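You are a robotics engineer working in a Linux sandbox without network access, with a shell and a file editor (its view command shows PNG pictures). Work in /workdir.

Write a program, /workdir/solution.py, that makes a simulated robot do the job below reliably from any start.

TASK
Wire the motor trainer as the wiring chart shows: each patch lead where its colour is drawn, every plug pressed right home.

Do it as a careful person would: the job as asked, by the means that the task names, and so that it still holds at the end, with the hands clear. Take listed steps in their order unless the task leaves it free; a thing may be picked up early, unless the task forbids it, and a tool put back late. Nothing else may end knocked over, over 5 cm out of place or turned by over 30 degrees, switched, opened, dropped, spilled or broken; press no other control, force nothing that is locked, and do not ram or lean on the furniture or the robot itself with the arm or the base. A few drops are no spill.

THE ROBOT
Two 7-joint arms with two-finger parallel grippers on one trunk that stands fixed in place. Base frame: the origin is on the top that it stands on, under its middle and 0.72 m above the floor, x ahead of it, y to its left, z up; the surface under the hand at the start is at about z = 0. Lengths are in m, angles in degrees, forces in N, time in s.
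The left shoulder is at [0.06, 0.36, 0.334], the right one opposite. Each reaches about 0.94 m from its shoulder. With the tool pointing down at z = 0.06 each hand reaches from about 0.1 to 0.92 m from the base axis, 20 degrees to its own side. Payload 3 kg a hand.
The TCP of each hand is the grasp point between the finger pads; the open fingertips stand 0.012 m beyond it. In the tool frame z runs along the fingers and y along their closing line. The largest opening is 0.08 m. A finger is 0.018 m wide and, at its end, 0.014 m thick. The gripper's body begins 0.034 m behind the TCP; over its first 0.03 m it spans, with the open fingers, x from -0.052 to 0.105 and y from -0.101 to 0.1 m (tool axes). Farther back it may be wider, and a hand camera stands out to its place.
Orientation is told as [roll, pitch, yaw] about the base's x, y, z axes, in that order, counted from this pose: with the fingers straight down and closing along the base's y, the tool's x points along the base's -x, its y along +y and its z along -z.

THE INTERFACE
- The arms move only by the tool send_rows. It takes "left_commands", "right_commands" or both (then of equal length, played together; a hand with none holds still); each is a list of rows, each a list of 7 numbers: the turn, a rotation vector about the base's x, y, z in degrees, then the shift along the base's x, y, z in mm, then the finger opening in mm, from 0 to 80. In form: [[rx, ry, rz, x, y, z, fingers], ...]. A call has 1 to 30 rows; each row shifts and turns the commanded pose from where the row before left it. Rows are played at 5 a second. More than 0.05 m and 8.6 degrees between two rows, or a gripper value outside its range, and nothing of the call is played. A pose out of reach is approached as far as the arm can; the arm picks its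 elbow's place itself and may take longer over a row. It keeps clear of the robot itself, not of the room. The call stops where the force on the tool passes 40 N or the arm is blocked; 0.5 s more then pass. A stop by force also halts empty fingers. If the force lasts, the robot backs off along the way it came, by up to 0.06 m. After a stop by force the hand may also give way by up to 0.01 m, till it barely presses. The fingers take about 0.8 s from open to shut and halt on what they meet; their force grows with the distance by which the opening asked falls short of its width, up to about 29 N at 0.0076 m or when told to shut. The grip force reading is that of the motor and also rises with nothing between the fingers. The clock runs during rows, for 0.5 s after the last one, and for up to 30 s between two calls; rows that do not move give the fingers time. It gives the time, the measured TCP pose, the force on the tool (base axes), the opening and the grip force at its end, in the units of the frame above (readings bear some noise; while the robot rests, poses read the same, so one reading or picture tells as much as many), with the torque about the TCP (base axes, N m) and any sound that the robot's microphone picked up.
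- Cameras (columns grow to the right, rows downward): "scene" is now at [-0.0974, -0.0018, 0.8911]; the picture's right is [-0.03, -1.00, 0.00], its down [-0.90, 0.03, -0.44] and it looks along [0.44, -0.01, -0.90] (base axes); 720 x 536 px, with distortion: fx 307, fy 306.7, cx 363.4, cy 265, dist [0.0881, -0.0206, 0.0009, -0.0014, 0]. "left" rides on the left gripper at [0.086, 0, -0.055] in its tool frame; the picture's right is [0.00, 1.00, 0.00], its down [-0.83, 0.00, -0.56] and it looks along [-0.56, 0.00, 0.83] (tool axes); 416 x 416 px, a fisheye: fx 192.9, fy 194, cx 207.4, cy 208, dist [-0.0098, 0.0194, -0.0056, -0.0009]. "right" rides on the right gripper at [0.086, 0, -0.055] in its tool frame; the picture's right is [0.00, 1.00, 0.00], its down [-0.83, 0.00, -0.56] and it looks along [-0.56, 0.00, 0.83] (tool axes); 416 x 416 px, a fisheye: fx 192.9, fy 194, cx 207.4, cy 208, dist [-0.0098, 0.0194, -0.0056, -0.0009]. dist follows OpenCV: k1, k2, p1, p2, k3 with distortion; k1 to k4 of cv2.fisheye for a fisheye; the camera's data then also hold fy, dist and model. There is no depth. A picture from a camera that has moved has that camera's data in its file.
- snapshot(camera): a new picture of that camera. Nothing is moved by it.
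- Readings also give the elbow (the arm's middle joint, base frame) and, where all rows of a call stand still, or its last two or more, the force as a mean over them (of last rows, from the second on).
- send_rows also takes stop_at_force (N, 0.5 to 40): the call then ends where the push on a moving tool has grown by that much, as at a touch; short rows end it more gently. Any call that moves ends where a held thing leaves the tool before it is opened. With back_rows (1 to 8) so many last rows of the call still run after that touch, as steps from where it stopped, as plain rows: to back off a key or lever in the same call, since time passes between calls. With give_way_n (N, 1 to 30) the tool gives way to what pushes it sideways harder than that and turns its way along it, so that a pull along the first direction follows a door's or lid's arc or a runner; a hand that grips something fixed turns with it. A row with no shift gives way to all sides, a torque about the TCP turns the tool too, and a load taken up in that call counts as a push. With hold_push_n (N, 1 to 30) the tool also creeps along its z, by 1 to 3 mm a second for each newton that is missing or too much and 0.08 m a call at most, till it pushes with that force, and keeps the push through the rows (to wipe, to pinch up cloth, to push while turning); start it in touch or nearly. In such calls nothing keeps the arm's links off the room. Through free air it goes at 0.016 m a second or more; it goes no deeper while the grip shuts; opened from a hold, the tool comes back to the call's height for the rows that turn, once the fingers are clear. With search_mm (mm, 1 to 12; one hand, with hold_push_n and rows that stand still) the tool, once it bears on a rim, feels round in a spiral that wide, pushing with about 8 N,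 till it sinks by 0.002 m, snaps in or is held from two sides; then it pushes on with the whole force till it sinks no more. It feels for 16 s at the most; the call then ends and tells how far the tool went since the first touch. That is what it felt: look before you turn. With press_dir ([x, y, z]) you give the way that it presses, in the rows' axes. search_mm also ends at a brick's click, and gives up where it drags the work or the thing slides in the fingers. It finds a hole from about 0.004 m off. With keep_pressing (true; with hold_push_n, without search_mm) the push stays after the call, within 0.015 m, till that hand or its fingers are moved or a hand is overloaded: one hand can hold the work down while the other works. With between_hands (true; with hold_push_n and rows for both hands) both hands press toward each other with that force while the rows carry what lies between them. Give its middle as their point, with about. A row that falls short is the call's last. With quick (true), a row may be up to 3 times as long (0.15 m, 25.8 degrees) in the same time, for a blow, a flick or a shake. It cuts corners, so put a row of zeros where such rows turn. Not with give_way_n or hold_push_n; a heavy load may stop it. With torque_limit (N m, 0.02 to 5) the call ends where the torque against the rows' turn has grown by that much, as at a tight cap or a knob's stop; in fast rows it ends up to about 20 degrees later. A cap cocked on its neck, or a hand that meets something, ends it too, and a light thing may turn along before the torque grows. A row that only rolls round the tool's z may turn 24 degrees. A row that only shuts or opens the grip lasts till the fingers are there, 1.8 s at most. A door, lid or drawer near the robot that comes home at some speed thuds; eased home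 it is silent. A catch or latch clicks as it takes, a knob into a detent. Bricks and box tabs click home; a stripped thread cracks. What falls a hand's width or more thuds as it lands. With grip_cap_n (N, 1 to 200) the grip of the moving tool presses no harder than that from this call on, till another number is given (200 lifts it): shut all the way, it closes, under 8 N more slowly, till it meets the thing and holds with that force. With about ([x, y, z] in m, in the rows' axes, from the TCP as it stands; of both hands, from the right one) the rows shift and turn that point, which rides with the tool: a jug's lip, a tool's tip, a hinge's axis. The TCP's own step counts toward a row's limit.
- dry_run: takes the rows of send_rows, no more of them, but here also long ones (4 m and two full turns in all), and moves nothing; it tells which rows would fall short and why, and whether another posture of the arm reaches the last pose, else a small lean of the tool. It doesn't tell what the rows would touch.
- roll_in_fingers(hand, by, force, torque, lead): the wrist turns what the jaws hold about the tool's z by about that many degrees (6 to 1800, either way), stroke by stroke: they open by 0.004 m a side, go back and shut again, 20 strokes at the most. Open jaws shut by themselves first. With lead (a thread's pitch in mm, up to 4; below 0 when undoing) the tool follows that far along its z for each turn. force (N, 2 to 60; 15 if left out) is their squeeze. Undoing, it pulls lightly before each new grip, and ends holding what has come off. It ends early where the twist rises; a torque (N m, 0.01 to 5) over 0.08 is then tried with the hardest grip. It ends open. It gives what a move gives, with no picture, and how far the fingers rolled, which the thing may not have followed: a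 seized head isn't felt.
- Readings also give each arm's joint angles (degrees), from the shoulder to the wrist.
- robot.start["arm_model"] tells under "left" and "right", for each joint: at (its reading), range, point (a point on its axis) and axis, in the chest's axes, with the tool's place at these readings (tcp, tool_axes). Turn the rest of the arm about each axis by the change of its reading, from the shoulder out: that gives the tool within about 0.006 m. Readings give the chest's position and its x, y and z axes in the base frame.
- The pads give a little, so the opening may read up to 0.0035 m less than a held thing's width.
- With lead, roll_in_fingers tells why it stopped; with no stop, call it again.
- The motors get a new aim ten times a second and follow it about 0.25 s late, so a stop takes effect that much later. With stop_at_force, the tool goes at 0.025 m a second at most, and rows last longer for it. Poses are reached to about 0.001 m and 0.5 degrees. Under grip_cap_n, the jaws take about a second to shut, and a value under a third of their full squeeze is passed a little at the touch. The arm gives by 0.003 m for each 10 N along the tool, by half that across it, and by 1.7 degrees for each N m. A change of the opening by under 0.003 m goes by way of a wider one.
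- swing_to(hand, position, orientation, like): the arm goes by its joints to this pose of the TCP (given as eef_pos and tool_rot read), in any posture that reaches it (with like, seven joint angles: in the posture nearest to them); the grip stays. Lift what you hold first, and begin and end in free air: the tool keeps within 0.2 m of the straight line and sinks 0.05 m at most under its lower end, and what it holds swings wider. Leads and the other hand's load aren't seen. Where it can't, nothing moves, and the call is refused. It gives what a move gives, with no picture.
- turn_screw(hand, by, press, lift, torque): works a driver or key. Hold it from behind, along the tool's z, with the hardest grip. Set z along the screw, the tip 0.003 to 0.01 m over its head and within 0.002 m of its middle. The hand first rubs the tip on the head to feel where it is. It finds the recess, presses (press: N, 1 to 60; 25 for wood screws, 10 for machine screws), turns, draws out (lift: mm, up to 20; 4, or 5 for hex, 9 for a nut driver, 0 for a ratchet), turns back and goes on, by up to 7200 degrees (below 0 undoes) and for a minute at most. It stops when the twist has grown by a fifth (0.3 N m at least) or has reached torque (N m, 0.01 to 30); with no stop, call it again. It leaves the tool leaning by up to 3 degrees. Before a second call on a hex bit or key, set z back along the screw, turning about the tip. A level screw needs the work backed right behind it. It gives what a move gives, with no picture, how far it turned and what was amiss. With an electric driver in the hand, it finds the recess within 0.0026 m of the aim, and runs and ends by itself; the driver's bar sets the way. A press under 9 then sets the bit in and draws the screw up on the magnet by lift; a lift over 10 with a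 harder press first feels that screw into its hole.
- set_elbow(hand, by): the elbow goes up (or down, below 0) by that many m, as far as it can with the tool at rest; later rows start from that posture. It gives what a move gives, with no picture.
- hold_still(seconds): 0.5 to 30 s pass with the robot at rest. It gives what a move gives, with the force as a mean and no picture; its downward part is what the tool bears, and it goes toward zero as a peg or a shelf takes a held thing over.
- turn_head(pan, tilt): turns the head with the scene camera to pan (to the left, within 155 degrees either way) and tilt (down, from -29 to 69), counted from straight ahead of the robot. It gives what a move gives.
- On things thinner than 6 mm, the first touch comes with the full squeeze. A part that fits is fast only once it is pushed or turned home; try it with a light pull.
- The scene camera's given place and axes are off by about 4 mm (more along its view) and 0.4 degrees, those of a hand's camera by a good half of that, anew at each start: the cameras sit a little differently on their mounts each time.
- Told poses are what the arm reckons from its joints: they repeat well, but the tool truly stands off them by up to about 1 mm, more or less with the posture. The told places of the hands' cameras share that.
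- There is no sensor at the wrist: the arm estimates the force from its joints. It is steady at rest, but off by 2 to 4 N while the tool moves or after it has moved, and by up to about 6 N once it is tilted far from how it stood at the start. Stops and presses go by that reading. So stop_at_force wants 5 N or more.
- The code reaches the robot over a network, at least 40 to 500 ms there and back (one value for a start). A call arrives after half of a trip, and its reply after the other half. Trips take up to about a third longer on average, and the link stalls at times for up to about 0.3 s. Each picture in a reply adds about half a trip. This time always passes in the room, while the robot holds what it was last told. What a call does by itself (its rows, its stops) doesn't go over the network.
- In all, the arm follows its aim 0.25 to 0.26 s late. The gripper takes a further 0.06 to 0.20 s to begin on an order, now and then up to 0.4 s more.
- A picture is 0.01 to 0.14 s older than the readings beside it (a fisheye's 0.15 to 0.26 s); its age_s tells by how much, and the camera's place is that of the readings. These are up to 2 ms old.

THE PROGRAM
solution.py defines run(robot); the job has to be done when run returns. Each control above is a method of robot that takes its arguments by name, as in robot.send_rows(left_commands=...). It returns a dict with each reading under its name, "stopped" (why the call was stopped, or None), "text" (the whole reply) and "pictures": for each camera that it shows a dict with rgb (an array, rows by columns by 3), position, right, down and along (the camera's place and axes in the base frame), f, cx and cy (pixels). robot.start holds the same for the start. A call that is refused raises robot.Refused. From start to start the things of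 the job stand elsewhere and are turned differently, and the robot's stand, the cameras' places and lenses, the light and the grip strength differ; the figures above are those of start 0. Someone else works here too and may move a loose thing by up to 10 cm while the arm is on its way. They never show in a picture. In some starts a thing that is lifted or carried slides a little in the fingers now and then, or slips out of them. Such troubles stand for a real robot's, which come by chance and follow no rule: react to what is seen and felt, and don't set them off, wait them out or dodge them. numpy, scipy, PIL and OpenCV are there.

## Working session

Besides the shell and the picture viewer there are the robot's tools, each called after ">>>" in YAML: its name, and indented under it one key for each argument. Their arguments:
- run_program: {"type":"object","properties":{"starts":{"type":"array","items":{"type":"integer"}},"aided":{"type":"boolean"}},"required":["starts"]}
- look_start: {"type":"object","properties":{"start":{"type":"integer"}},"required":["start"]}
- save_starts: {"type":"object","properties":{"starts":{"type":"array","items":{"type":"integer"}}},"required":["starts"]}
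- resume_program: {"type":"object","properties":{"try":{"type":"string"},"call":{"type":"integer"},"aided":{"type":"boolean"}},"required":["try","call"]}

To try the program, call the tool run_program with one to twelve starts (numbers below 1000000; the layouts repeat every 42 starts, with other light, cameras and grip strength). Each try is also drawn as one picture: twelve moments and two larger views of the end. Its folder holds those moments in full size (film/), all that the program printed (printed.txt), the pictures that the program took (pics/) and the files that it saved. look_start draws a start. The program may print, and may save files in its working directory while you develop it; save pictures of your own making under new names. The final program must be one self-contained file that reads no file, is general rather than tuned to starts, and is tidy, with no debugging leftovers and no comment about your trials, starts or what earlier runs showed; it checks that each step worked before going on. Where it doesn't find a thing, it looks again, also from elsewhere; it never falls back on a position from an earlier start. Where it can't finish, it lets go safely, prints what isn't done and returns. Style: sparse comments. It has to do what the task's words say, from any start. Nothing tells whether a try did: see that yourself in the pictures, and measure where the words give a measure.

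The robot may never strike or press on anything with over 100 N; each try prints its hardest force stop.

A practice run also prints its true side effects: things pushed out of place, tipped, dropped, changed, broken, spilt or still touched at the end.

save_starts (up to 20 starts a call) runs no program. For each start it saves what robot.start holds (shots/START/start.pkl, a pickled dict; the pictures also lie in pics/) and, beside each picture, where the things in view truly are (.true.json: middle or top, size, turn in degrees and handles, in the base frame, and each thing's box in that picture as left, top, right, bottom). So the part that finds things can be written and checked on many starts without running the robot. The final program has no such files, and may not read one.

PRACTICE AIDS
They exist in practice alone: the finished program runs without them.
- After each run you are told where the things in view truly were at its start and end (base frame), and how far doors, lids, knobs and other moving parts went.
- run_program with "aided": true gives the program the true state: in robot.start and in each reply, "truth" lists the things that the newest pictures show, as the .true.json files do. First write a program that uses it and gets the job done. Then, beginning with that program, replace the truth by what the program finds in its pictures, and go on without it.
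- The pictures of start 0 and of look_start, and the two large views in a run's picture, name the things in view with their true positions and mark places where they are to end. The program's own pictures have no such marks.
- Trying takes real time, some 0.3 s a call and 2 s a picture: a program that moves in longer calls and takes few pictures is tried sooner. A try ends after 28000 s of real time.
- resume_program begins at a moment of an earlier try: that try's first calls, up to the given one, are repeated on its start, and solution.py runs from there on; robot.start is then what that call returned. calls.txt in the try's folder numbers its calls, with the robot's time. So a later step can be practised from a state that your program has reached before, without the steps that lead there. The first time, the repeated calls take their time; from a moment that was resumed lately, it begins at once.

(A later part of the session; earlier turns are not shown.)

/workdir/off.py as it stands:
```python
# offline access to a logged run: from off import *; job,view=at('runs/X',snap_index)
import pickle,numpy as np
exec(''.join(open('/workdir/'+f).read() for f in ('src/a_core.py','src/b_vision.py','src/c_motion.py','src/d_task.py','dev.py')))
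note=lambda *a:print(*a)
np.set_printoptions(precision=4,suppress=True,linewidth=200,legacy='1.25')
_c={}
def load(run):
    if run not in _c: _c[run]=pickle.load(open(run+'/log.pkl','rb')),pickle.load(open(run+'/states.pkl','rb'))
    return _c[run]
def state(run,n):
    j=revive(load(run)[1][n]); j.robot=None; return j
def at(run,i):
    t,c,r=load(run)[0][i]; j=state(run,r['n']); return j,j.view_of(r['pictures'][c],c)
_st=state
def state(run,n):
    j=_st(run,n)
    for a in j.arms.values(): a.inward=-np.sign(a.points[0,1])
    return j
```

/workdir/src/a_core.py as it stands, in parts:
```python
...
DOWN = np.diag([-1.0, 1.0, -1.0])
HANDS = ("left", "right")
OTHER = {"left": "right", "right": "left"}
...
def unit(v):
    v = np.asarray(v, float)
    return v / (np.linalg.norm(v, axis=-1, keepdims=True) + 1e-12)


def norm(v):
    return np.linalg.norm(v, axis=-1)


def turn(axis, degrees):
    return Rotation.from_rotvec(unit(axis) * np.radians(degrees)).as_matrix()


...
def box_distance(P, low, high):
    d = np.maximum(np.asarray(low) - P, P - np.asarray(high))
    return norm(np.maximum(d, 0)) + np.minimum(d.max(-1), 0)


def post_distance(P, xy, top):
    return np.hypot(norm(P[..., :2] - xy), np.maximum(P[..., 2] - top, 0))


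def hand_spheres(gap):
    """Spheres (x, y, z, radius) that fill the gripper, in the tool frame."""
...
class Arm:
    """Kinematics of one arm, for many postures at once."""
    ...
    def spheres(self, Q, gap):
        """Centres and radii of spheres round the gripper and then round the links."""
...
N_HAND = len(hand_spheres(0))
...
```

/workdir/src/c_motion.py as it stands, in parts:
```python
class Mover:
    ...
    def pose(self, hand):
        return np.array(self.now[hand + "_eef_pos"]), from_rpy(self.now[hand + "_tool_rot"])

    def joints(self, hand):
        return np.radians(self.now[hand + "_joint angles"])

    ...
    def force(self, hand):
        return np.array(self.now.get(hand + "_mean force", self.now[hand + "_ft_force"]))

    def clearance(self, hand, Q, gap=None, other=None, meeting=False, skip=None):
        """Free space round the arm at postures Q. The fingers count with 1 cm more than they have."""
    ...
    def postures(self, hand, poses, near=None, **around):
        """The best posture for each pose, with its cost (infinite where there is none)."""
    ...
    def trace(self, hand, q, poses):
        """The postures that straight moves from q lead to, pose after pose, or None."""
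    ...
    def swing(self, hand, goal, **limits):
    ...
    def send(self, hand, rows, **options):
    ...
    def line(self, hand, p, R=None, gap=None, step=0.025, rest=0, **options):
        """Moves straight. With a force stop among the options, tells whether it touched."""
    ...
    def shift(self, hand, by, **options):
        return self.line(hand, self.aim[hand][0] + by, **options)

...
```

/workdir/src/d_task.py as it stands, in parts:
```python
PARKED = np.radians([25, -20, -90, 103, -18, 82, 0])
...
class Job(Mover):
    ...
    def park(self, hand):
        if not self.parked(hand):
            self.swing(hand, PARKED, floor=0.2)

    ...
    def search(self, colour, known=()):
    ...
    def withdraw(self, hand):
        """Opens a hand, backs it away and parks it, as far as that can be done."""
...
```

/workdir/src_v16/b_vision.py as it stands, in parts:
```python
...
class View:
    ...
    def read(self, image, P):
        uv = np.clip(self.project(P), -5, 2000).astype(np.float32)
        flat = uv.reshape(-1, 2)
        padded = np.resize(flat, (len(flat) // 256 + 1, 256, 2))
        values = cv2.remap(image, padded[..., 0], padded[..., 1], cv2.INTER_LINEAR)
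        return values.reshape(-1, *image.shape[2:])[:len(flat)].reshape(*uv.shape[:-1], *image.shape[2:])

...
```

View /workdir/v/a.png

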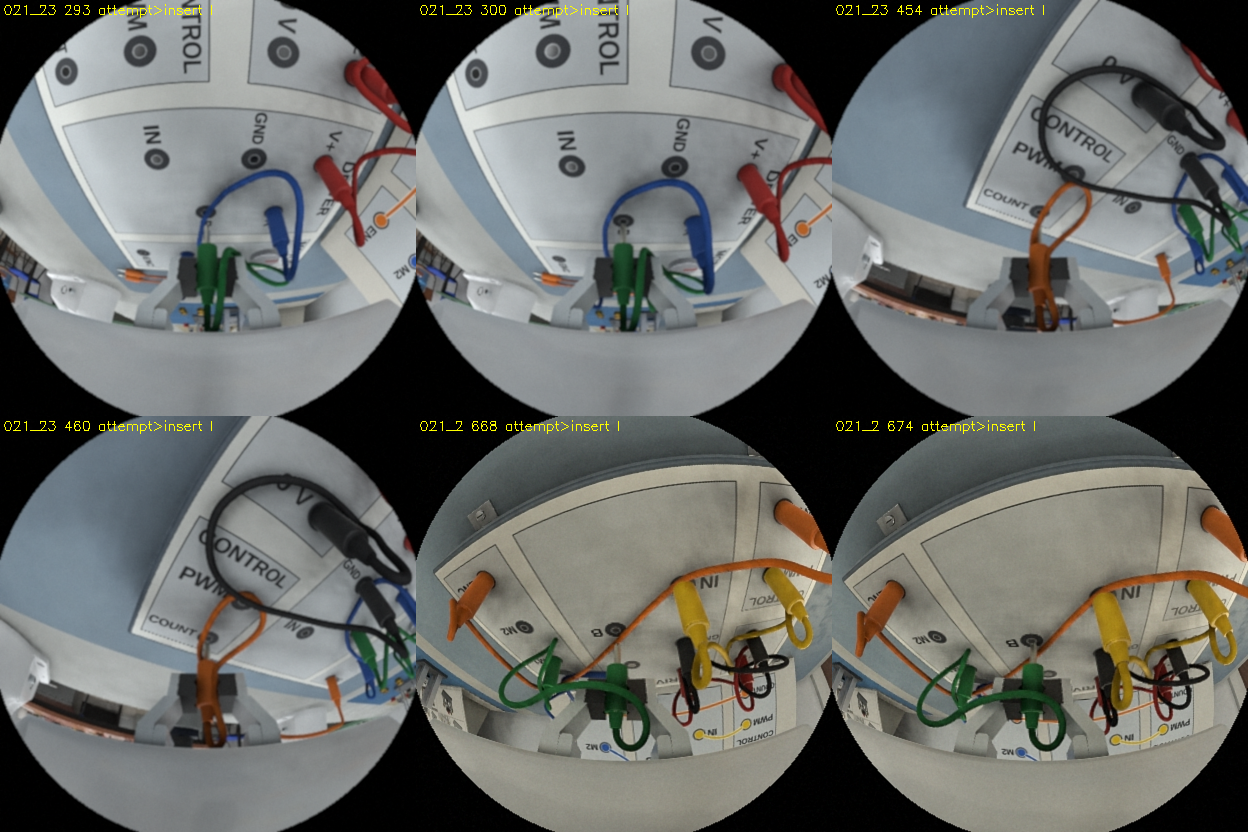

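```bash
cd /workdir && for s in 10 27 8 2; do grep -A1 'REFUSED swing' runs/021_start$s/trace.txt | grep -v '^--' | python3 -c "
import sys,re
L=sys.stdin.read().split('\n')
for a,b in list(zip(L[::2],L[1::2]))[:5]:
    d=eval(a[a.index('{'):]); import numpy as np
    print('$s',a.split()[0],a.split()[5],d['hand'][0],np.round(d['position'],3),np.round(d['orientation']),np.round(d['like']))
    print('    ->',re.sub(r'\s+',' ',b[b.index(']')+1:])[:330])
"; done
```

```text
10 [512 attempt>pick>swing l [ 0.208 -0.289  0.073] [-0.  3. -8.] [ 63.  42.  15.  98. -11.  42.  74.]
    ->  attempt>pick>swing>line l [0.2226, -0.2826, 0.0996] [-1, 3, -4] F [-0.7, 1.1, 0.0] gap 0.0169 left hand out of reach, approached as far as the arm can: row 6 (row 6: the arm would meet the robot's body; short by 0.008 m and 1.0 degrees)
10 [520 attempt>pick>swing l [ 0.219 -0.29   0.073] [-0.  0. -8.] [ 64.  42.  13.  98. -13.  41.  76.]
    ->  attempt>pick>swing>line l [0.234, -0.2859, 0.1002] [0, 2, 2] F [0.2, 0.6, 0.3] gap 0.0169 left hand out of reach, approached as far as the arm can: row 5 (row 5: the arm would meet the robot's body; short by 0.012 m and 4.0 degrees)
10 [531 attempt>pick>swing l [ 0.219 -0.29   0.073] [-0.  1. -9.] [ 65.  42.  12.  98. -11.  42.  74.]
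    ->  attempt>pick>swing>line l [0.232, -0.2868, 0.0949] [0, 1, -8] F [-1.5, 1.2, 0.8] gap 0.0169 left hand out of reach, approached as far as the arm can: row 7 (row 7: the arm would meet the robot's body; short by 0.023 m and 1.0 degrees)
10 [539 attempt>pick>swing l [ 0.218 -0.29   0.073] [-0.  0. -8.] [ 64.  42.  13.  98. -13.  41.  76.]
    ->  attempt>pick>swing>line l [0.2317, -0.2822, 0.1019] [-2, 0, -3] F [0.4, 2.1, 1.1] gap 0.0169 left hand out of reach, approached as far as the arm can: row 4 (row 4: the arm would meet the robot's body; short by 0.008 m and 1.0 degrees)
27 [42 attempt>pick>swing r [0.134 0.212 0.076] [-0. 24. 11.] [ 49.  37.  30. 114.   5.  44.  60.]
    ->  attempt>pick>swing>line r [0.1472, 0.2059, 0.1035] [2, 21, 2] F [0.7, -4.8, 0.1] gap 0.0173 right hand out of reach, approached as far as the arm can: row 4 (row 4: the arm would meet the robot's body; short by 0.013 m and 4.0 degrees)
27 [88 attempt>pick>swing r [0.251 0.336 0.073] [-0. -0.  1.] [ 66.  50.  12.  83. -12.  48.  80.]
    ->  attempt>pick>swing>line r [0.2574, 0.3167, 0.0972] [-1, -1, 1] F [0.2, -2.0, -1.0] gap 0.0153 right hand out of reach, approached as far as the arm can: row 21 (row 21: the arm would meet the robot's body; short by 0.008 m and 0.0 degrees)
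27 [114 attempt>pick>swing l [ 0.142 -0.22   0.075] [ 0. 12. 90.] [  43.   35.   34.  124.  -48.   20. -155.]
    ->  attempt>pick>swing>line l [0.147, -0.2147, 0.0867] [-1, 11, 78] F [2.4, -0.5, -0.3] gap 0.0216 left hand out of reach, approached as far as the arm can: row 17 (row 17: the arm would meet the robot's body; short by 0.006 m and 5.0 degrees)
8 [285 attempt>pick>swing l [ 0.151 -0.182  0.073] [  0.  -0. -11.] [ 49.  30.  30. 126. -29.  31.  89.]
    ->  attempt>pick>swing>line l [0.1604, -0.1848, 0.0825] [0, 2, -11] F [0.3, 0.9, 0.6] gap 0.0148 left hand out of reach, approached as far as the arm can: row 6 (row 6: the arm would meet the robot's body; short by 0.014 m and 2.0 degrees)
8 [402 attempt>pick>swing l [ 0.151 -0.183  0.074] [  0.   1. -10.] [ 48.  30.  30. 125. -28.  31.  89.]
    ->  attempt>pick>swing>line l [0.1571, -0.1823, 0.0807] [0, 1, -9] F [-0.3, -0.5, 0.6] gap 0.0154 left hand out of reach, approached as far as the arm can: row 6 (row 6: the arm would meet the robot's body; short by 0.009 m and 1.0 degrees)
8 [427 attempt>pick>swing l [ 0.151 -0.183  0.073] [  0.   0. -10.] [ 49.  30.  30. 125. -28.  31.  90.]
    ->  attempt>pick>swing>line l [0.1579, -0.1838, 0.0815] [0, 1, -8] F [0.4, 0.0, 2.2] gap 0.0154 left hand out of reach, approached as far as the arm can: row 6 (row 6: the arm would meet the robot's body; short by 0.011 m and 2.0 degrees)
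8 [451 attempt>pick>swing l [ 0.151 -0.182  0.073] [  0.   0. -11.] [ 49.  30.  30. 125. -29.  31.  90.]
    ->  attempt>pick>swing>line l [0.1672, -0.1882, 0.0974] [0, -1, -12] F [0.6, -0.5, 0.8] gap 0.0154 left hand out of reach, approached as far as the arm can: row 5 (row 5: the arm would meet the robot's body; short by 0.006 m and 0.0 degrees)
8 [474 attempt>pick>swing l [ 0.151 -0.182  0.073] [  0.   0. -12.] [ 49.  30.  30. 126. -28.  31.  88.]
    ->  attempt>pick>swing>line l [0.1608, -0.1847, 0.0823] [0, 0, -11] F [1.4, 0.6, 0.6] gap 0.0154 left hand out of reach, approached as far as the arm can: row 7 (row 7: the arm would meet the robot's body; short by 0.014 m and 1.0 degrees)
2 [328 attempt>hand_over>swing l [0.422 0.165 0.141] [ -6.  -2. -68.] [ -0.  -1.  28. 152.  12.  31. -51.]
    ->  attempt>hand_over>swing>line l [0.3821, 0.2051, 0.1303] [-4, -5, -65] F [0.4, 1.0, -0.5] gap 0.0025 left hand out of reach, approached as far as the arm can: row 6 (row 6: joint 5, 6, 7 at its end (1 is at the shoulder); short by 0.012 m and 1.0 degrees)
```

```bash
cd /workdir && cat e8.py | head -60; cat t10.py | head -40; ls runs | tail -12
```

```text
def run(robot):
    import pickle, re
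    global note
    note = lambda *a: None
    job = Job(robot)
    rng = np.random.default_rng(int(abs(robot.start['right_eef_pos'][0]) * 1e5))
    job.room.chart = np.array([0.52, 0.02, 0]); job.room.trainer = np.array([0.365, 0.02, 0])
    for h in HANDS:
        job.shift(h, Z * max(0.36 - job.pose(h)[0][2], 0)); job.park(h)
    data = []
    def raw(hand, q):
        p, R = (a[0] for a in job.arms[hand].fk(q[None])[:2])
        job.now = robot.swing_to(hand=hand, position=p.tolist(), orientation=Rotation.from_matrix(R @ DOWN).as_euler('xyz', degrees=True).tolist(), like=np.degrees(q).tolist())
        job.aim[hand] = (p, R)
    def rand_pose(lo, hi, tilt):
        R = turn(np.r_[rng.normal(size=2), 0], rng.uniform(0, tilt)) @ turn(Z, rng.uniform(-110, 110)) @ DOWN
        return rng.uniform(lo, hi), R
    for trial in range(30):
        still, mover = HANDS[::1 if trial % 2 else -1]
        s = 1 if still == 'left' else -1
        try:
            for h in (mover, still): job.park(h)
            kind = trial % 3
            lo, hi = [((0.2, 0.75, 0.4), (0.35, 0.9, 0.5)), ((0.35, 0.0, 0.25), (0.45, 0.2, 0.5)), ((0.35, 0.3, 0.3), (0.55, 0.5, 0.5))][kind]
            poses = [rand_pose(lo, hi, 45 if kind else 5) for _ in range(12)]
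            poses = [(p * [1, s, 1], R) for p, R in poses]
            Q, c = job.postures(still, poses)
            c[np.abs(Q[:, 2]) > 1.2] = np.inf
            if not np.isfinite(c.min()): continue
            job.swing(still, Q[c.argmin()], floor=0.2)
            for rep in range(4):
                lo, hi = [((0.2, 0.1, 0.08), (0.35, 0.3, 0.4)), ((0.3, -0.25, 0.2), (0.5, 0.05, 0.5)), ((0.25, 0.0, 0.15), (0.45, 0.25, 0.5))][kind]
                poses = [rand_pose(lo, hi, 45 if kind == 1 else 30) for _ in range(20)]
                poses = [(p * [1, s, 1], R) for p, R in poses]
                Q, c = job.postures(mover, poses)
                c[np.abs(Q[:, 2]) > 1.2] = np.inf
                c[job.clearance(mover, Q) < 0.04] = np.inf
                ok = np.flatnonzero(np.isfinite(c))
                if not len(ok): continue
                job.swing(mover, Q[rng.choice(ok)], floor=0.15)
                P, r = job.arms[mover].spheres(job.joints(mover)[None], 0.02); P2, r2 = job.arms[still].spheres(job.joints(still)[None], 0.02)
                for _ in range(10):
                    a = P[0, rng.choice([0, 10, N_HAND - 30, N_HAND - 1, N_HAND, N_HAND + 1, N_HAND + 2, N_HAND + 2, N_HAND + 5])]
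                    b = P2[0, N_HAND + rng.integers(0, 13)]
                    way = unit(b - a)
                    t = robot.dry_run(**{mover + '_commands': [[0, 0, 0, *(way * 15), 20]] * 30})['text']
                    m = re.search(r'\(row (\d+): the arm would meet the (other arm|robot)', t)
                    if not m: continue
                    n = int(m.group(1)); p, R = job.aim[mover]
                    path = job.trace(mover, job.joints(mover), [(p + way * 0.015 * k, R) for k in range(1, n + 1)])
                    if path is None or job.clearance(mover, path).min() < -0.012: continue
                    job.send(mover, [[0, 0, 0, *(way * 15), 20]] * n + [[0] * 6 + [20]] * 2)
                    data.append(dict(mover=mover, why=m.group(2), n=n, dry=t, text=job.now['text'], q={h: job.joints(h) for h in HANDS}, want=p + way * 0.015 * n, got=job.pose(mover)[0], F=job.force(mover)))
                    job.aim[mover] = job.pose(mover)
                    try: job.line(mover, p, R)
                    except Trouble: pass
                    break
        except Trouble as e:
            for h in HANDS: job.withdraw(h)
    pickle.dump((data, robot.start['arm_model'], robot.start['chest position'], robot.start['chest axes']), open('data.pkl', 'wb'))
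from t9 import *
import t9
SG=dict(left=-1,right=1)
gaps(SG,0.026)
FR=[(frames(d['arms']['left'],d['q']['left'],-1),frames(d['arms']['right'],d['q']['right'],1)) for d in B]
L2=[('tool',(0,0,-.18),.05),('tool',(0,0,-.23),.052),('wr',(0,0,0),.055),('fore',(.07,0,0),.055),('fore',(.08,0,-.08),.04),('fore',(.05,0,-.16),.05),('fore',(0,0,-.24),.06),('fore',(0,0,-.31),.06),
('el',(.05,0,0),.06),('el',(-.05,0,0),.06),('up',(0,0,.19),.065),('up',(0,0,.1),.06),('sh',(.06,0,0),.065),('sh',(-.06,0,0),.065),('sh',(0,0,-.07),.065)]
O=np.array([[[F[f][0] for f,_,_ in L2] for F in pair] for pair in FR]); M=np.array([[[F[f][1] for f,_,_ in L2] for F in pair] for pair in FR])
H=np.array([[F['tool'][0]+hand[:,:3]@F['tool'][1].T for F in pair] for pair in FR])
x0=np.array([[*c,r] for _,c,r in L2],float)
def g(x):
    x=x.reshape(-1,4); P=np.concatenate([H,O+np.einsum('nskij,kj->nski',M,x[:,:3])],2); r=np.r_[hand[:,3],x[:,3]]
    A=norm(P[:,0,N_HAND:,None]-P[:,1,None])-r[N_HAND:,None]-r; C=norm(P[:,1,N_HAND:,None]-P[:,0,None])-r[N_HAND:,None]-r
    return np.minimum(A.min((1,2)),C.min((1,2)))
def res(x):
    e=g(x)-0.008
    return np.r_[np.where(e>0,2*e,e)/0.005,(x-x0.ravel())/0.01]
f=least_squares(res,x0.ravel(),x_scale=0.01,max_nfev=40)
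print(np.percentile(g(x0),[0,5,25,50,75,95,100]),np.percentile(g(f.x),[0,5,25,50,75,95,100]))
for l,x in zip(L2,f.x.reshape(-1,4)): print(l,x.round(3))
016_start23
017_start0
018_start23
019_start10
020_start0
020_start10
021_start10
021_start16
021_start2
021_start23
021_start27
021_start8
```

View /workdir/start0/pics/000_scene.png

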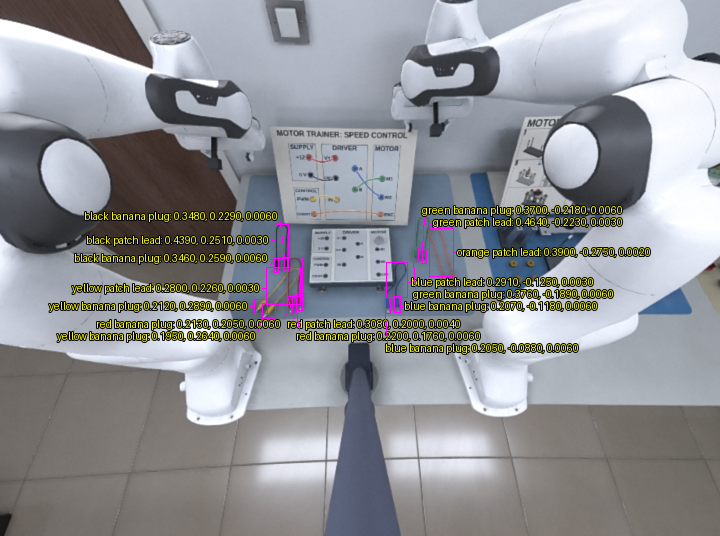

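```bash
cd /workdir && cat > e9.py <<'EOF'
def run(robot):
    import pickle, re
    global note
    note = lambda *a: None
    job = Job(robot)
    rng = np.random.default_rng(int(abs(robot.start['right_eef_pos'][0]) * 1e5))
    job.room.chart = np.array([0.50, 0.02, 0]); job.room.trainer = np.array([0.365, 0.02, 0])
    for h in HANDS:
        job.shift(h, Z * max(0.36 - job.pose(h)[0][2], 0)); job.park(h)
    data = []
    def rand_pose(lo, hi, tilt, yaw):
        R = turn(np.r_[rng.normal(size=2), 0], rng.uniform(0, tilt)) @ turn(Z, rng.uniform(-yaw, yaw)) @ DOWN
        return rng.uniform(lo, hi), R
    for trial in range(10):
        still, mover = HANDS[::1 if trial % 2 else -1]
        s = 1 if still == 'left' else -1
        try:
            for h in (still, mover): job.park(h)
            for rep in range(8):
                kind = rep % 4
                lo, hi = [((0.27, 0.15, 0.06), (0.36, 0.36, 0.16)), ((0.24, 0.1, 0.06), (0.3, 0.25, 0.2)), ((0.22, -0.1, 0.08), (0.3, 0.1, 0.2)), ((0.27, 0.15, 0.06), (0.36, 0.36, 0.16))][kind]
                poses = [rand_pose(lo, hi, 30, 100 if rep < 4 else 180) for _ in range(20)]
                poses = [(p * [1, s, 1], R) for p, R in poses]
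                Q, c = job.postures(mover, poses)
                c[job.clearance(mover, Q) < 0.03] = np.inf
                ok = np.flatnonzero(np.isfinite(c))
                if not len(ok): continue
                job.swing(mover, Q[rng.choice(ok)], floor=0.15)
                for _ in range(6):
                    p, R = job.aim[mover]
                    target = [np.array([0.06, 0.36 * s + rng.uniform(-.1, .1)]), np.array([0, p[1]]), np.array([0, rng.uniform(-.05, .05)]), np.array([0.06, 0.36 * s + rng.uniform(-.1, .1)])][kind]
                    way = unit(np.r_[target - p[:2], 0])
                    t = robot.dry_run(**{mover + '_commands': [[0, 0, 0, *(way * 8), 20]] * 30})['text']
                    m = re.search(r'\(row (\d+): the arm would meet the (other arm|robot)', t)
                    if not m: continue
                    n = int(m.group(1))
                    path = job.trace(mover, job.joints(mover), [(p + way * 0.008 * k, R) for k in range(1, n + 1)])
                    if path is None or job.clearance(mover, path).min() < -0.015: continue
                    job.send(mover, [[0, 0, 0, *(way * 8), 20]] * n)
                    text = job.now['text']
                    job.send(mover, [[0] * 6 + [20]] * 2)
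                    data.append(dict(mover=mover, why=m.group(2), n=n, dry=t, text=text, q={h: job.joints(h) for h in HANDS}, want=p + way * 0.008 * n, got=job.pose(mover)[0], F=job.force(mover)))
                    job.aim[mover] = job.pose(mover)
                    try: job.line(mover, p, R)
                    except Trouble: pass
                    break
        except Trouble as e:
            for h in HANDS: job.withdraw(h)
    pickle.dump((data, robot.start['arm_model'], robot.start['chest position'], robot.start['chest axes']), open('data.pkl', 'wb'))
    print(len(data))
EOF
cat src/a_core.py src/b_vision.py src/c_motion.py src/d_task.py e9.py > solution.py; cp solution.py /tmp/probe.py; cat t9.py | head -30
```

```text
from t8 import *
B=[d for d in S if d['short']>0.003]
def frames(arm,q,sg):
    tcp, tool, pts, ax = (a[0] for a in arm.fk(q[None]))
    sh,el,wr=pts[1],pts[3],pts[5]
    up=unit(pts[2]-sh); fore=ax[4]*np.sign((wr-el)@ax[4]); z=tool[:,2]
    def fr(z,x):
        F=frame(z,x); F[:,0]*=sg; return F
    return dict(sh=(sh,fr(Z,ax[1])), up=(sh,fr(up,ax[1])), el=(el,fr(up,ax[3])), el2=(el,fr(fore,ax[3])), fore=(wr,fr(fore,ax[5])), wr=(wr,fr(z,ax[5])), tool=(tcp,tool))
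L=[]
def add(f,c,r): L.append((f,np.array(c,float),r))
add('tool',(0,0,-0.18),.05); add('tool',(0,0,-0.23),.052); add('wr',(0,0,0),.055)
add('fore',(.07,0,0),.055);add('fore',(.08,0,-.08),.04);add('fore',(.05,0,-.16),.05);add('fore',(0,0,-.24),.06);add('fore',(0,0,-.31),.06)
add('el',(.05,0,0),.06);add('el',(-.05,0,0),.06);add('up',(0,0,.19),.065);add('sh',(.06,0,0),.065);add('sh',(-.06,0,0),.065)
hand=hand_spheres(0.02)
def build(arm,q,sg):
    F=frames(arm,q,sg); 
    return np.r_[F['tool'][0]+hand[:,:3]@F['tool'][1].T,[F[f][0]+F[f][1]@c for f,c,r in L]], np.r_[hand[:,3],[r for _,_,r in L]],F
def gaps(SG,show=None):
  out=[];g=[]
  for d in B:
    m=d['mover'];o=OTHER[m]
    P,r,F=build(d['arms'][m],d['q'][m],SG[m]);P2,r2,F2=build(d['arms'][o],d['q'][o],SG[o])
    G=norm(P[:,None]-P2)-r[:,None]-r2; G[:N_HAND,:N_HAND]=9
    i,j=np.unravel_index(G.argmin(),G.shape); g.append(G.min())
    if show and G.min()>show:
        def loc(k,F,other): 
            f=L[k-N_HAND][0] if k>=N_HAND else 'tool'
            return f+str((L[k-N_HAND][1] if k>=N_HAND else hand[k,:3]).round(2))+'->'+str((unit(other)@F[f][1]).round(1))
        out.append('%.3f %s %s | %s'%(G.min(),m[0],loc(i,F,P2[j]-P[i]),loc(j,F2,P[i]-P2[j])))
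```

>>> run_program:
  starts: [0,10,23]

```text
start 0: the program ran to its end; ended at 11 s after 5 calls; force stops 0; side effects: none; picture: runs/022_start0/film.png
truly, at the start (base frame, m): red patch lead middle [0.308, 0.2, 0.004]; red banana plug middle [0.213, 0.205, 0.006], turned -77.0 degrees; red banana plug middle [0.22, 0.176, 0.006], turned -77.0 degrees; black patch lead middle [0.439, 0.251, 0.003]; black banana plug middle [0.346, 0.259, 0.006], turned -85.0 degrees; black banana plug middle [0.348, 0.229, 0.006], turned -85.0 degrees; yellow patch lead middle [0.28, 0.226, 0.003]; yellow banana plug middle [0.212, 0.289, 0.006], turned -124.0 degrees; yellow banana plug middle [0.195, 0.264, 0.006], turned -124.0 degrees; blue patch lead middle [0.291, -0.125, 0.003]; blue banana plug middle [0.205, -0.088, 0.006], turned -87.0 degrees; blue banana plug middle [0.207, -0.118, 0.006], turned -87.0 degrees; green patch lead middle [0.464, -0.223, 0.003]; green banana plug middle [0.376, -0.189, 0.006], turned -102.0 degrees; green banana plug middle [0.37, -0.218, 0.006], turned -102.0 degrees; orange patch lead middle [0.39, -0.275, 0.002]
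truly, at the end (base frame, m): red patch lead middle [0.308, 0.2, 0.004]; red banana plug middle [0.213, 0.205, 0.006], turned -77.0 degrees; red banana plug middle [0.22, 0.176, 0.006], turned -77.0 degrees; black patch lead middle [0.439, 0.251, 0.003]; black banana plug middle [0.346, 0.259, 0.006], turned -85.0 degrees; black banana plug middle [0.348, 0.229, 0.006], turned -85.0 degrees; yellow patch lead middle [0.28, 0.226, 0.003]; yellow banana plug middle [0.212, 0.289, 0.006], turned -124.0 degrees; yellow banana plug middle [0.195, 0.264, 0.006], turned -124.0 degrees; blue patch lead middle [0.291, -0.125, 0.003]; blue banana plug middle [0.205, -0.088, 0.006], turned -87.0 degrees; blue banana plug middle [0.207, -0.118, 0.006], turned -87.0 degrees; green patch lead middle [0.464, -0.223, 0.003]; green banana plug middle [0.376, -0.189, 0.006], turned -102.0 degrees; green banana plug middle [0.37, -0.218, 0.006], turned -102.0 degrees; orange patch lead middle [0.39, -0.275, 0.002]
0

start 10: the program ran to its end; ended at 13 s after 5 calls; force stops 0; side effects: none; picture: runs/022_start10/film.png
truly, at the start (base frame, m): red patch lead middle [0.274, 0.161, 0.003]; red banana plug middle [0.213, 0.14, 0.006], turned -107.0 degrees; red banana plug middle [0.204, 0.112, 0.006], turned -107.0 degrees; black patch lead middle [0.322, 0.242, 0.003]; black banana plug middle [0.229, 0.248, 0.006], turned -85.0 degrees; black banana plug middle [0.232, 0.218, 0.006], turned -85.0 degrees; yellow patch lead middle [0.385, 0.367, 0.003]; yellow banana plug middle [0.293, 0.353, 0.006], turned -73.0 degrees; yellow banana plug middle [0.302, 0.325, 0.006], turned -73.0 degrees; blue patch lead middle [0.267, -0.122, 0.003]; blue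 banana plug middle [0.184, -0.078, 0.006], turned -100.0 degrees; blue banana plug middle [0.179, -0.108, 0.006], turned -100.0 degrees; green patch lead middle [0.485, -0.186, 0.003]; green banana plug middle [0.392, -0.204, 0.006], turned -65.0 degrees; green banana plug middle [0.405, -0.231, 0.006], turned -65.0 degrees; orange patch lead middle [0.321, -0.319, 0.002]
truly, at the end (base frame, m): red patch lead middle [0.274, 0.161, 0.003]; red banana plug middle [0.213, 0.14, 0.006], turned -107.0 degrees; red banana plug middle [0.204, 0.112, 0.006], turned -107.0 degrees; black patch lead middle [0.322, 0.242, 0.003]; black banana plug middle [0.229, 0.248, 0.006], turned -85.0 degrees; black banana plug middle [0.232, 0.218, 0.006], turned -85.0 degrees; yellow patch lead middle [0.385, 0.367, 0.003]; yellow banana plug middle [0.293, 0.353, 0.006], turned -73.0 degrees; yellow banana plug middle [0.302, 0.325, 0.006], turned -73.0 degrees; blue patch lead middle [0.267, -0.122, 0.003]; blue banana plug middle [0.184, -0.078, 0.006], turned -100.0 degrees; blue banana plug middle [0.179, -0.108, 0.006], turned -100.0 degrees; green patch lead middle [0.485, -0.186, 0.003]; green banana plug middle [0.392, -0.204, 0.006], turned -65.0 degrees; green banana plug middle [0.405, -0.231, 0.006], turned -65.0 degrees; orange patch lead middle [0.321, -0.319, 0.002]
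0

start 23: the program ran to its end; ended at 13 s after 5 calls; force stops 0; side effects: none; picture: runs/022_start23/film.png
truly, at the start (base frame, m): red patch lead middle [0.288, 0.196, 0.003]; red banana plug middle [0.194, 0.195, 0.006], turned -80.0 degrees; red banana plug middle [0.199, 0.166, 0.006], turned -80.0 degrees; black patch lead middle [0.468, 0.242, 0.003]; black banana plug middle [0.393, 0.277, 0.006], turned -116.0 degrees; black banana plug middle [0.38, 0.25, 0.006], turned -116.0 degrees; yellow patch lead middle [0.464, 0.416, 0.002]; yellow banana plug middle [0.382, 0.371, 0.006], turned -53.0 degrees; yellow banana plug middle [0.4, 0.348, 0.006], turned -53.0 degrees; blue patch lead middle [0.29, -0.118, 0.003]; blue banana plug middle [0.198, -0.104, 0.006], turned -69.0 degrees; blue banana plug middle [0.209, -0.132, 0.006], turned -69.0 degrees; green patch lead middle [0.455, -0.197, 0.003]; green banana plug middle [0.363, -0.209, 0.006], turned -74.0 degrees; green banana plug middle [0.371, -0.238, 0.006], turned -74.0 degrees; orange patch lead middle [0.329, -0.257, 0.002]
truly, at the end (base frame, m): red patch lead middle [0.288, 0.196, 0.003]; red banana plug middle [0.194, 0.195, 0.006], turned -80.0 degrees; red banana plug middle [0.199, 0.166, 0.006], turned -80.0 degrees; black patch lead middle [0.468, 0.242, 0.003]; black banana plug middle [0.393, 0.277, 0.006], turned -116.0 degrees; black banana plug middle [0.38, 0.25, 0.006], turned -116.0 degrees; yellow patch lead middle [0.464, 0.416, 0.002]; yellow banana plug middle [0.382, 0.371, 0.006], turned -53.0 degrees; yellow banana plug middle [0.4, 0.348, 0.006], turned -53.0 degrees; blue patch lead middle [0.29, -0.118, 0.003]; blue banana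 plug middle [0.198, -0.104, 0.006], turned -69.0 degrees; blue banana plug middle [0.209, -0.132, 0.006], turned -69.0 degrees; green patch lead middle [0.455, -0.197, 0.003]; green banana plug middle [0.363, -0.209, 0.006], turned -74.0 degrees; green banana plug middle [0.371, -0.238, 0.006], turned -74.0 degrees; orange patch lead middle [0.329, -0.257, 0.002]
0
```

```bash
cd /workdir && sed -i 's/clearance(mover, Q) < 0.03/clearance(mover, Q) < 0.018/' e9.py && cat src/a_core.py src/b_vision.py src/c_motion.py src/d_task.py e9.py > solution.py && python3 - <<'EOF'
from off import *
j=state('runs/021_start10',38)
print(j.clearance('left',PARKED[None]))
rng=np.random.default_rng(0)
def rand_pose(lo, hi, tilt, yaw):
        R = turn(np.r_[rng.normal(size=2), 0], rng.uniform(0, tilt)) @ turn(Z, rng.uniform(-yaw, yaw)) @ DOWN
        return rng.uniform(lo, hi), R
for lo,hi in [((0.27, 0.15, 0.06), (0.36, 0.36, 0.16)), ((0.24, 0.1, 0.06), (0.3, 0.25, 0.2)), ((0.22, -0.1, 0.08), (0.3, 0.1, 0.2))]:
    Q,c=j.postures('right',[rand_pose(lo,hi,30,100) for _ in range(20)],other=PARKED)
    print(np.isfinite(c).sum(), j.clearance('right',Q,other=PARKED)[np.isfinite(c)])
EOF
```

```text
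[0.0243]
15 [0.0095 0.0134 0.0109 0.0161 0.0059 0.0178 0.0152 0.0196 0.0165 0.0179 0.0164 0.0044 0.0235 0.0185 0.0192]
18 [0.0187 0.0261 0.0246 0.0249 0.0256 0.0194 0.0164 0.0184 0.0253 0.0235 0.0254 0.0205 0.025  0.0249 0.0208 0.0262 0.024  0.0188]
18 [0.0241 0.0251 0.0269 0.0267 0.0266 0.024  0.0248 0.0269 0.0256 0.0267 0.0268 0.026  0.0256 0.0266 0.0265 0.026  0.0263 0.0263]
```

```bash
cd /workdir && sed -i 's/clearance(mover, Q) < 0.018/clearance(mover, Q) < 0.014/' e9.py && cat src/a_core.py src/b_vision.py src/c_motion.py src/d_task.py e9.py > solution.py
```

```text
(no output)
```

>>> run_program:
  starts: [0,10]

```text
start 0: the program ran to its end; ended at 701 s after 541 calls; force stops 0; side effects: none; picture: runs/023_start0/film.png
truly, at the start (base frame, m): red patch lead middle [0.308, 0.2, 0.004]; red banana plug middle [0.213, 0.205, 0.006], turned -77.0 degrees; red banana plug middle [0.22, 0.176, 0.006], turned -77.0 degrees; black patch lead middle [0.439, 0.251, 0.003]; black banana plug middle [0.346, 0.259, 0.006], turned -85.0 degrees; black banana plug middle [0.348, 0.229, 0.006], turned -85.0 degrees; yellow patch lead middle [0.28, 0.226, 0.003]; yellow banana plug middle [0.212, 0.289, 0.006], turned -124.0 degrees; yellow banana plug middle [0.195, 0.264, 0.006], turned -124.0 degrees; blue patch lead middle [0.291, -0.125, 0.003]; blue banana plug middle [0.205, -0.088, 0.006], turned -87.0 degrees; blue banana plug middle [0.207, -0.118, 0.006], turned -87.0 degrees; green patch lead middle [0.464, -0.223, 0.003]; green banana plug middle [0.376, -0.189, 0.006], turned -102.0 degrees; green banana plug middle [0.37, -0.218, 0.006], turned -102.0 degrees; orange patch lead middle [0.39, -0.275, 0.002]
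truly, at the end (base frame, m): red patch lead middle [0.308, 0.2, 0.004]; red banana plug middle [0.213, 0.205, 0.006], turned -77.0 degrees; red banana plug middle [0.22, 0.176, 0.006], turned -77.0 degrees; black patch lead middle [0.439, 0.251, 0.003]; black banana plug middle [0.346, 0.259, 0.006], turned -85.0 degrees; black banana plug middle [0.348, 0.229, 0.006], turned -85.0 degrees; yellow patch lead middle [0.28, 0.226, 0.003]; yellow banana plug middle [0.212, 0.289, 0.006], turned -124.0 degrees; yellow banana plug middle [0.195, 0.264, 0.006], turned -124.0 degrees; blue patch lead middle [0.291, -0.125, 0.003]; blue banana plug middle [0.205, -0.088, 0.006], turned -87.0 degrees; blue banana plug middle [0.207, -0.118, 0.006], turned -87.0 degrees; green patch lead middle [0.464, -0.223, 0.003]; green banana plug middle [0.376, -0.189, 0.006], turned -102.0 degrees; green banana plug middle [0.37, -0.218, 0.006], turned -102.0 degrees; orange patch lead middle [0.39, -0.275, 0.002]
37

start 10: the program ran to its end; ended at 648 s after 535 calls; force stops 0; side effects: none; picture: runs/023_start10/film.png
truly, at the start (base frame, m): red patch lead middle [0.274, 0.161, 0.003]; red banana plug middle [0.213, 0.14, 0.006], turned -107.0 degrees; red banana plug middle [0.204, 0.112, 0.006], turned -107.0 degrees; black patch lead middle [0.322, 0.242, 0.003]; black banana plug middle [0.229, 0.248, 0.006], turned -85.0 degrees; black banana plug middle [0.232, 0.218, 0.006], turned -85.0 degrees; yellow patch lead middle [0.385, 0.367, 0.003]; yellow banana plug middle [0.293, 0.353, 0.006], turned -73.0 degrees; yellow banana plug middle [0.302, 0.325, 0.006], turned -73.0 degrees; blue patch lead middle [0.267, -0.122, 0.003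]; blue banana plug middle [0.184, -0.078, 0.006], turned -100.0 degrees; blue banana plug middle [0.179, -0.108, 0.006], turned -100.0 degrees; green patch lead middle [0.485, -0.186, 0.003]; green banana plug middle [0.392, -0.204, 0.006], turned -65.0 degrees; green banana plug middle [0.405, -0.231, 0.006], turned -65.0 degrees; orange patch lead middle [0.321, -0.319, 0.002]
truly, at the end (base frame, m): red patch lead middle [0.274, 0.161, 0.003]; red banana plug middle [0.213, 0.14, 0.006], turned -107.0 degrees; red banana plug middle [0.204, 0.112, 0.006], turned -107.0 degrees; black patch lead middle [0.322, 0.242, 0.003]; black banana plug middle [0.229, 0.248, 0.006], turned -85.0 degrees; black banana plug middle [0.232, 0.218, 0.006], turned -85.0 degrees; yellow patch lead middle [0.385, 0.367, 0.003]; yellow banana plug middle [0.293, 0.353, 0.006], turned -73.0 degrees; yellow banana plug middle [0.302, 0.325, 0.006], turned -73.0 degrees; blue patch lead middle [0.267, -0.122, 0.003]; blue banana plug middle [0.184, -0.078, 0.006], turned -100.0 degrees; blue banana plug middle [0.179, -0.108, 0.006], turned -100.0 degrees; green patch lead middle [0.485, -0.186, 0.003]; green banana plug middle [0.392, -0.204, 0.006], turned -65.0 degrees; green banana plug middle [0.405, -0.231, 0.006], turned -65.0 degrees; orange patch lead middle [0.321, -0.319, 0.002]
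37
```

```bash
cd /workdir && cat > t13.py <<'EOF'
from off import *
D=[]
for s in (0,10):
    data,am,cp,ca=pickle.load(open(f'runs/023_start{s}/data.pkl','rb'))
    st={'arm_model':am,'chest position':cp,'chest axes':ca}
    arms={h:Arm(st,h) for h in HANDS}
    for d in data: d['arms']=arms; d['short']=norm(d['want']-d['got']); D.append(d)
names=['t.18','t.24','wr','wr+c','f.08','f.16','f.24','f.31','el+','el-','up.19','up.1','sh+','sh-']
if __name__=='__main__':
  out=[]
  for d in D:
    m=d['mover'];P,r=d['arms'][m].spheres(d['q'][m][None],0.02);P=P[0]
    base=d['arms'][OTHER[m]].points[0]
    a=post_distance(P,base[:2],0.26)-r; b=np.minimum(box_distance(P,(-0.06,-0.04,0),(0.062,0.04,0.16)),box_distance(P,(-0.15,-0.035,0),(0.03,0.035,1.0)))-r
    nm=lambda i: names[i-N_HAND] if i>=N_HAND else str(hand_spheres(.02)[i,:3].round(2))
    if d['short']>0.002: out.append((d['why'], 'base %.3f %-20s %s'%(a.min(),nm(a.argmin()),(P[a.argmin()]*[1,np.sign(base[1]),1]).round(2)),'post %.3f %-20s %s'%(b.min(),nm(b.argmin()),P[b.argmin()].round(2)), '%.3f'%d['short']))
  for o in sorted(out): print(*o)
EOF
python3 t13.py
```

```text
other arm base 0.060 [ 0.   -0.07 -0.08]  [0.11 0.29 0.24] post 0.051 f.16                 [0.13 0.05 0.5 ] 0.004
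other arm base 0.064 [ 0.    0.07 -0.08]  [0.15 0.33 0.25] post 0.023 f.16                 [0.1  0.04 0.46] 0.005
other arm base 0.066 [ 0.   -0.07 -0.08]  [0.12 0.29 0.23] post 0.052 el+                  [0.11 0.13 0.56] 0.003
other arm base 0.067 [ 0.   -0.07 -0.08]  [0.15 0.33 0.2 ] post 0.037 el+                  [0.08 0.13 0.57] 0.008
other arm base 0.067 [ 0.09  0.   -0.06]  [0.1  0.28 0.16] post 0.034 f.16                 [0.11 0.05 0.42] 0.007
other arm base 0.067 [ 0.09  0.   -0.06]  [0.15 0.35 0.19] post 0.058 el+                  [ 0.13 -0.11  0.54] 0.008
other arm base 0.068 [ 0.    0.07 -0.08]  [0.15 0.31 0.2 ] post 0.039 el+                  [ 0.11 -0.11  0.55] 0.005
other arm base 0.068 [ 0.    0.07 -0.08]  [0.15 0.33 0.23] post 0.018 f.16                 [0.09 0.06 0.42] 0.008
other arm base 0.068 [ 0.01 -0.09 -0.05]  [0.1  0.29 0.18] post 0.033 wr+c                 [0.12 0.05 0.26] 0.008
other arm base 0.069 [ 0.    0.07 -0.08]  [0.1  0.27 0.2 ] post 0.041 el+                  [ 0.09 -0.12  0.56] 0.005
other arm base 0.069 [ 0.   -0.07 -0.08]  [0.16 0.36 0.21] post 0.017 el+                  [0.07 0.11 0.55] 0.007
other arm base 0.069 [ 0.01  0.09 -0.05]  [0.13 0.32 0.19] post 0.079 f.16                 [ 0.16 -0.05  0.44] 0.005
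other arm base 0.069 [ 0.01 -0.09 -0.05]  [0.14 0.33 0.18] post 0.067 el+                  [0.13 0.12 0.55] 0.006
other arm base 0.069 [-0.01  0.09 -0.05]  [0.13 0.32 0.18] post 0.051 el+                  [ 0.12 -0.11  0.54] 0.013
other arm base 0.070 [ 0.    0.07 -0.08]  [0.13 0.29 0.21] post 0.070 f.16                 [0.15 0.05 0.45] 0.009
other arm base 0.070 [ 0.    0.07 -0.08]  [0.16 0.34 0.21] post 0.046 el+                  [ 0.11 -0.12  0.55] 0.006
other arm base 0.070 [-0.01 -0.09 -0.05]  [0.14 0.33 0.18] post 0.049 el+                  [0.12 0.11 0.54] 0.011
other arm base 0.074 [ 0.09  0.   -0.06]  [0.15 0.35 0.19] post 0.036 el+                  [0.11 0.1  0.54] 0.006
other arm base 0.078 t.24                 [0.16 0.3  0.3 ] post 0.045 el+                  [ 0.12 -0.1   0.53] 0.008
other arm base 0.089 wr+c                 [0.14 0.25 0.3 ] post 0.027 el+                  [0.11 0.08 0.51] 0.003
other arm base 0.093 t.18                 [0.18 0.29 0.28] post 0.071 el+                  [ 0.14 -0.11  0.54] 0.012
robot base 0.066 [-0.01 -0.09 -0.05]  [0.12 0.31 0.23] post 0.073 el+                  [0.11 0.15 0.58] 0.008
robot base 0.072 [ 0.   -0.07 -0.08]  [0.16 0.38 0.21] post 0.006 el+                  [0.08 0.09 0.52] 0.011
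robot base 0.079 t.24                 [0.17 0.31 0.29] post 0.014 el+                  [0.09 0.09 0.52] 0.003
robot base 0.080 [ 0.    0.07 -0.08]  [0.12 0.27 0.2 ] post 0.058 el+                  [ 0.12 -0.12  0.55] 0.006
robot base 0.084 [ 0.01  0.09 -0.05]  [0.15 0.38 0.2 ] post 0.058 el+                  [ 0.13 -0.11  0.53] 0.007
robot base 0.084 [-0.01  0.09 -0.05]  [0.1  0.27 0.23] post 0.087 f.16                 [0.16 0.06 0.48] 0.006
robot base 0.085 [ 0.09  0.   -0.06]  [0.16 0.38 0.2 ] post 0.053 el+                  [ 0.13 -0.1   0.53] 0.010
robot base 0.089 [ 0.   -0.07 -0.08]  [0.18 0.34 0.19] post 0.053 el+                  [ 0.11 -0.12  0.56] 0.009
robot base 0.091 [ 0.    0.07 -0.08]  [0.18 0.33 0.19] post 0.061 el+                  [ 0.12 -0.13  0.57] 0.005
robot base 0.091 t.24                 [0.17 0.29 0.3 ] post 0.017 el+                  [0.09 0.1  0.54] 0.009
robot base 0.092 t.24                 [0.18 0.31 0.3 ] post 0.008 el+                  [ 0.09 -0.08  0.51] 0.010
robot base 0.094 [ 0.   -0.07 -0.08]  [0.15 0.28 0.19] post 0.094 el+                  [ 0.17 -0.11  0.52] 0.009
robot base 0.094 [ 0.09  0.   -0.06]  [0.16 0.31 0.16] post 0.020 el+                  [0.08 0.11 0.55] 0.008
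robot base 0.094 t.18                 [0.16 0.26 0.26] post 0.019 el+                  [ 0.09 -0.1   0.54] 0.009
robot base 0.096 [ 0.    0.07 -0.08]  [0.18 0.32 0.18] post 0.034 el+                  [ 0.09 -0.12  0.56] 0.010
robot base 0.096 wr+c                 [0.13 0.23 0.28] post 0.027 el+                  [0.11 0.08 0.51] 0.006
robot base 0.097 [ 0.    0.07 -0.08]  [0.14 0.26 0.19] post 0.040 f.08                 [0.1  0.07 0.38] 0.010
robot base 0.098 [ 0.    0.07 -0.08]  [0.08 0.23 0.19] post 0.046 f.16                 [0.12 0.06 0.45] 0.008
robot base 0.098 [ 0.01 -0.09 -0.05]  [0.16 0.31 0.16] post 0.071 el+                  [0.13 0.13 0.57] 0.004
robot base 0.098 [-0.04  0.01 -0.05]  [0.14 0.28 0.19] post 0.041 f.16                 [0.12 0.07 0.44] 0.005
robot base 0.099 [ 0.   -0.07 -0.08]  [0.19 0.35 0.15] post 0.016 el+                  [0.1  0.08 0.51] 0.010
robot base 0.099 [ 0.09  0.   -0.06]  [0.17 0.31 0.15] post 0.078 wr+c                 [ 0.15 -0.09  0.26] 0.010
robot base 0.099 wr+c                 [0.15 0.24 0.31] post 0.008 el+                  [0.09 0.08 0.51] 0.006
robot base 0.100 [ 0.    0.07 -0.08]  [0.18 0.31 0.16] post 0.055 el+                  [ 0.13 -0.11  0.54] 0.004
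robot base 0.100 [ 0.09  0.   -0.06]  [0.12 0.25 0.11] post 0.003 el+                  [0.05 0.1  0.54] 0.009
robot base 0.100 [ 0.09  0.   -0.06]  [0.16 0.29 0.14] post 0.072 el+                  [ 0.15 -0.11  0.54] 0.011
robot base 0.100 t.18                 [0.19 0.29 0.27] post 0.082 el+                  [0.16 0.11 0.53] 0.004
robot base 0.101 [ 0.    0.06 -0.14]  [0.19 0.35 0.21] post 0.014 el+                  [0.09 0.09 0.52] 0.007
robot base 0.101 [ 0.   -0.07 -0.08]  [0.17 0.28 0.17] post 0.053 el+                  [0.11 0.12 0.56] 0.005
robot base 0.101 [ 0.09  0.   -0.06]  [0.09 0.24 0.14] post 0.059 el+                  [ 0.12 -0.12  0.56] 0.003
robot base 0.101 [ 0.09  0.   -0.06]  [0.18 0.34 0.15] post 0.037 el+                  [ 0.12 -0.09  0.52] 0.008
robot base 0.101 [-0.01  0.09 -0.05]  [0.15 0.29 0.16] post 0.042 el+                  [ 0.1  -0.12  0.55] 0.008
robot base 0.101 t.24                 [0.15 0.27 0.33] post 0.057 f.16                 [ 0.13 -0.06  0.45] 0.006
robot base 0.102 [ 0.    0.07 -0.08]  [0.16 0.28 0.16] post 0.039 el+                  [ 0.12 -0.1   0.53] 0.012
robot base 0.102 [ 0.    0.07 -0.08]  [0.19 0.35 0.17] post 0.060 el+                  [0.13 0.11 0.54] 0.009
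robot base 0.102 [ 0.   -0.06 -0.14]  [0.14 0.26 0.22] post 0.048 el+                  [0.09 0.13 0.57] 0.004
robot base 0.102 [ 0.09  0.   -0.06]  [0.17 0.31 0.13] post 0.084 el+                  [ 0.16 -0.11  0.52] 0.008
robot base 0.103 [ 0.   -0.07 -0.08]  [0.14 0.26 0.16] post 0.059 wr+c                 [ 0.14 -0.07  0.27] 0.008
robot base 0.103 [-0.01 -0.09 -0.05]  [0.14 0.28 0.15] post 0.068 el+                  [0.15 0.11 0.53] 0.007
robot base 0.104 [ 0.    0.07 -0.08]  [0.16 0.27 0.14] post 0.025 el+                  [ 0.1  -0.09  0.52] 0.005
robot base 0.105 [ 0.01  0.09 -0.05]  [0.16 0.29 0.15] post 0.066 f.08                 [0.12 0.09 0.37] 0.009
robot base 0.105 [-0.01  0.09 -0.05]  [0.13 0.27 0.15] post 0.065 wr+c                 [0.15 0.07 0.27] 0.005
robot base 0.106 [ 0.    0.06 -0.14]  [0.16 0.28 0.21] post 0.027 el+                  [ 0.08 -0.11  0.56] 0.006
robot base 0.106 [ 0.   -0.07 -0.08]  [0.19 0.32 0.14] post 0.045 el+                  [ 0.12 -0.11  0.54] 0.009
robot base 0.106 [ 0.01  0.09 -0.05]  [0.16 0.29 0.13] post 0.052 el+                  [0.13 0.11 0.54] 0.008
robot base 0.106 [ 0.09  0.   -0.06]  [0.16 0.28 0.13] post 0.105 wr+c                 [0.21 0.06 0.22] 0.008
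robot base 0.106 [-0.01  0.09 -0.05]  [0.14 0.27 0.12] post 0.044 el+                  [ 0.1  -0.12  0.56] 0.004
robot base 0.108 [ 0.09  0.   -0.06]  [0.16 0.27 0.12] post 0.029 el+                  [0.1  0.1  0.53] 0.008
robot base 0.108 [ 0.09  0.   -0.06]  [0.16 0.28 0.12] post 0.014 el+                  [ 0.07 -0.1   0.54] 0.004
robot base 0.109 [ 0.09  0.   -0.06]  [0.13 0.25 0.12] post 0.018 el+                  [0.07 0.11 0.55] 0.004
```

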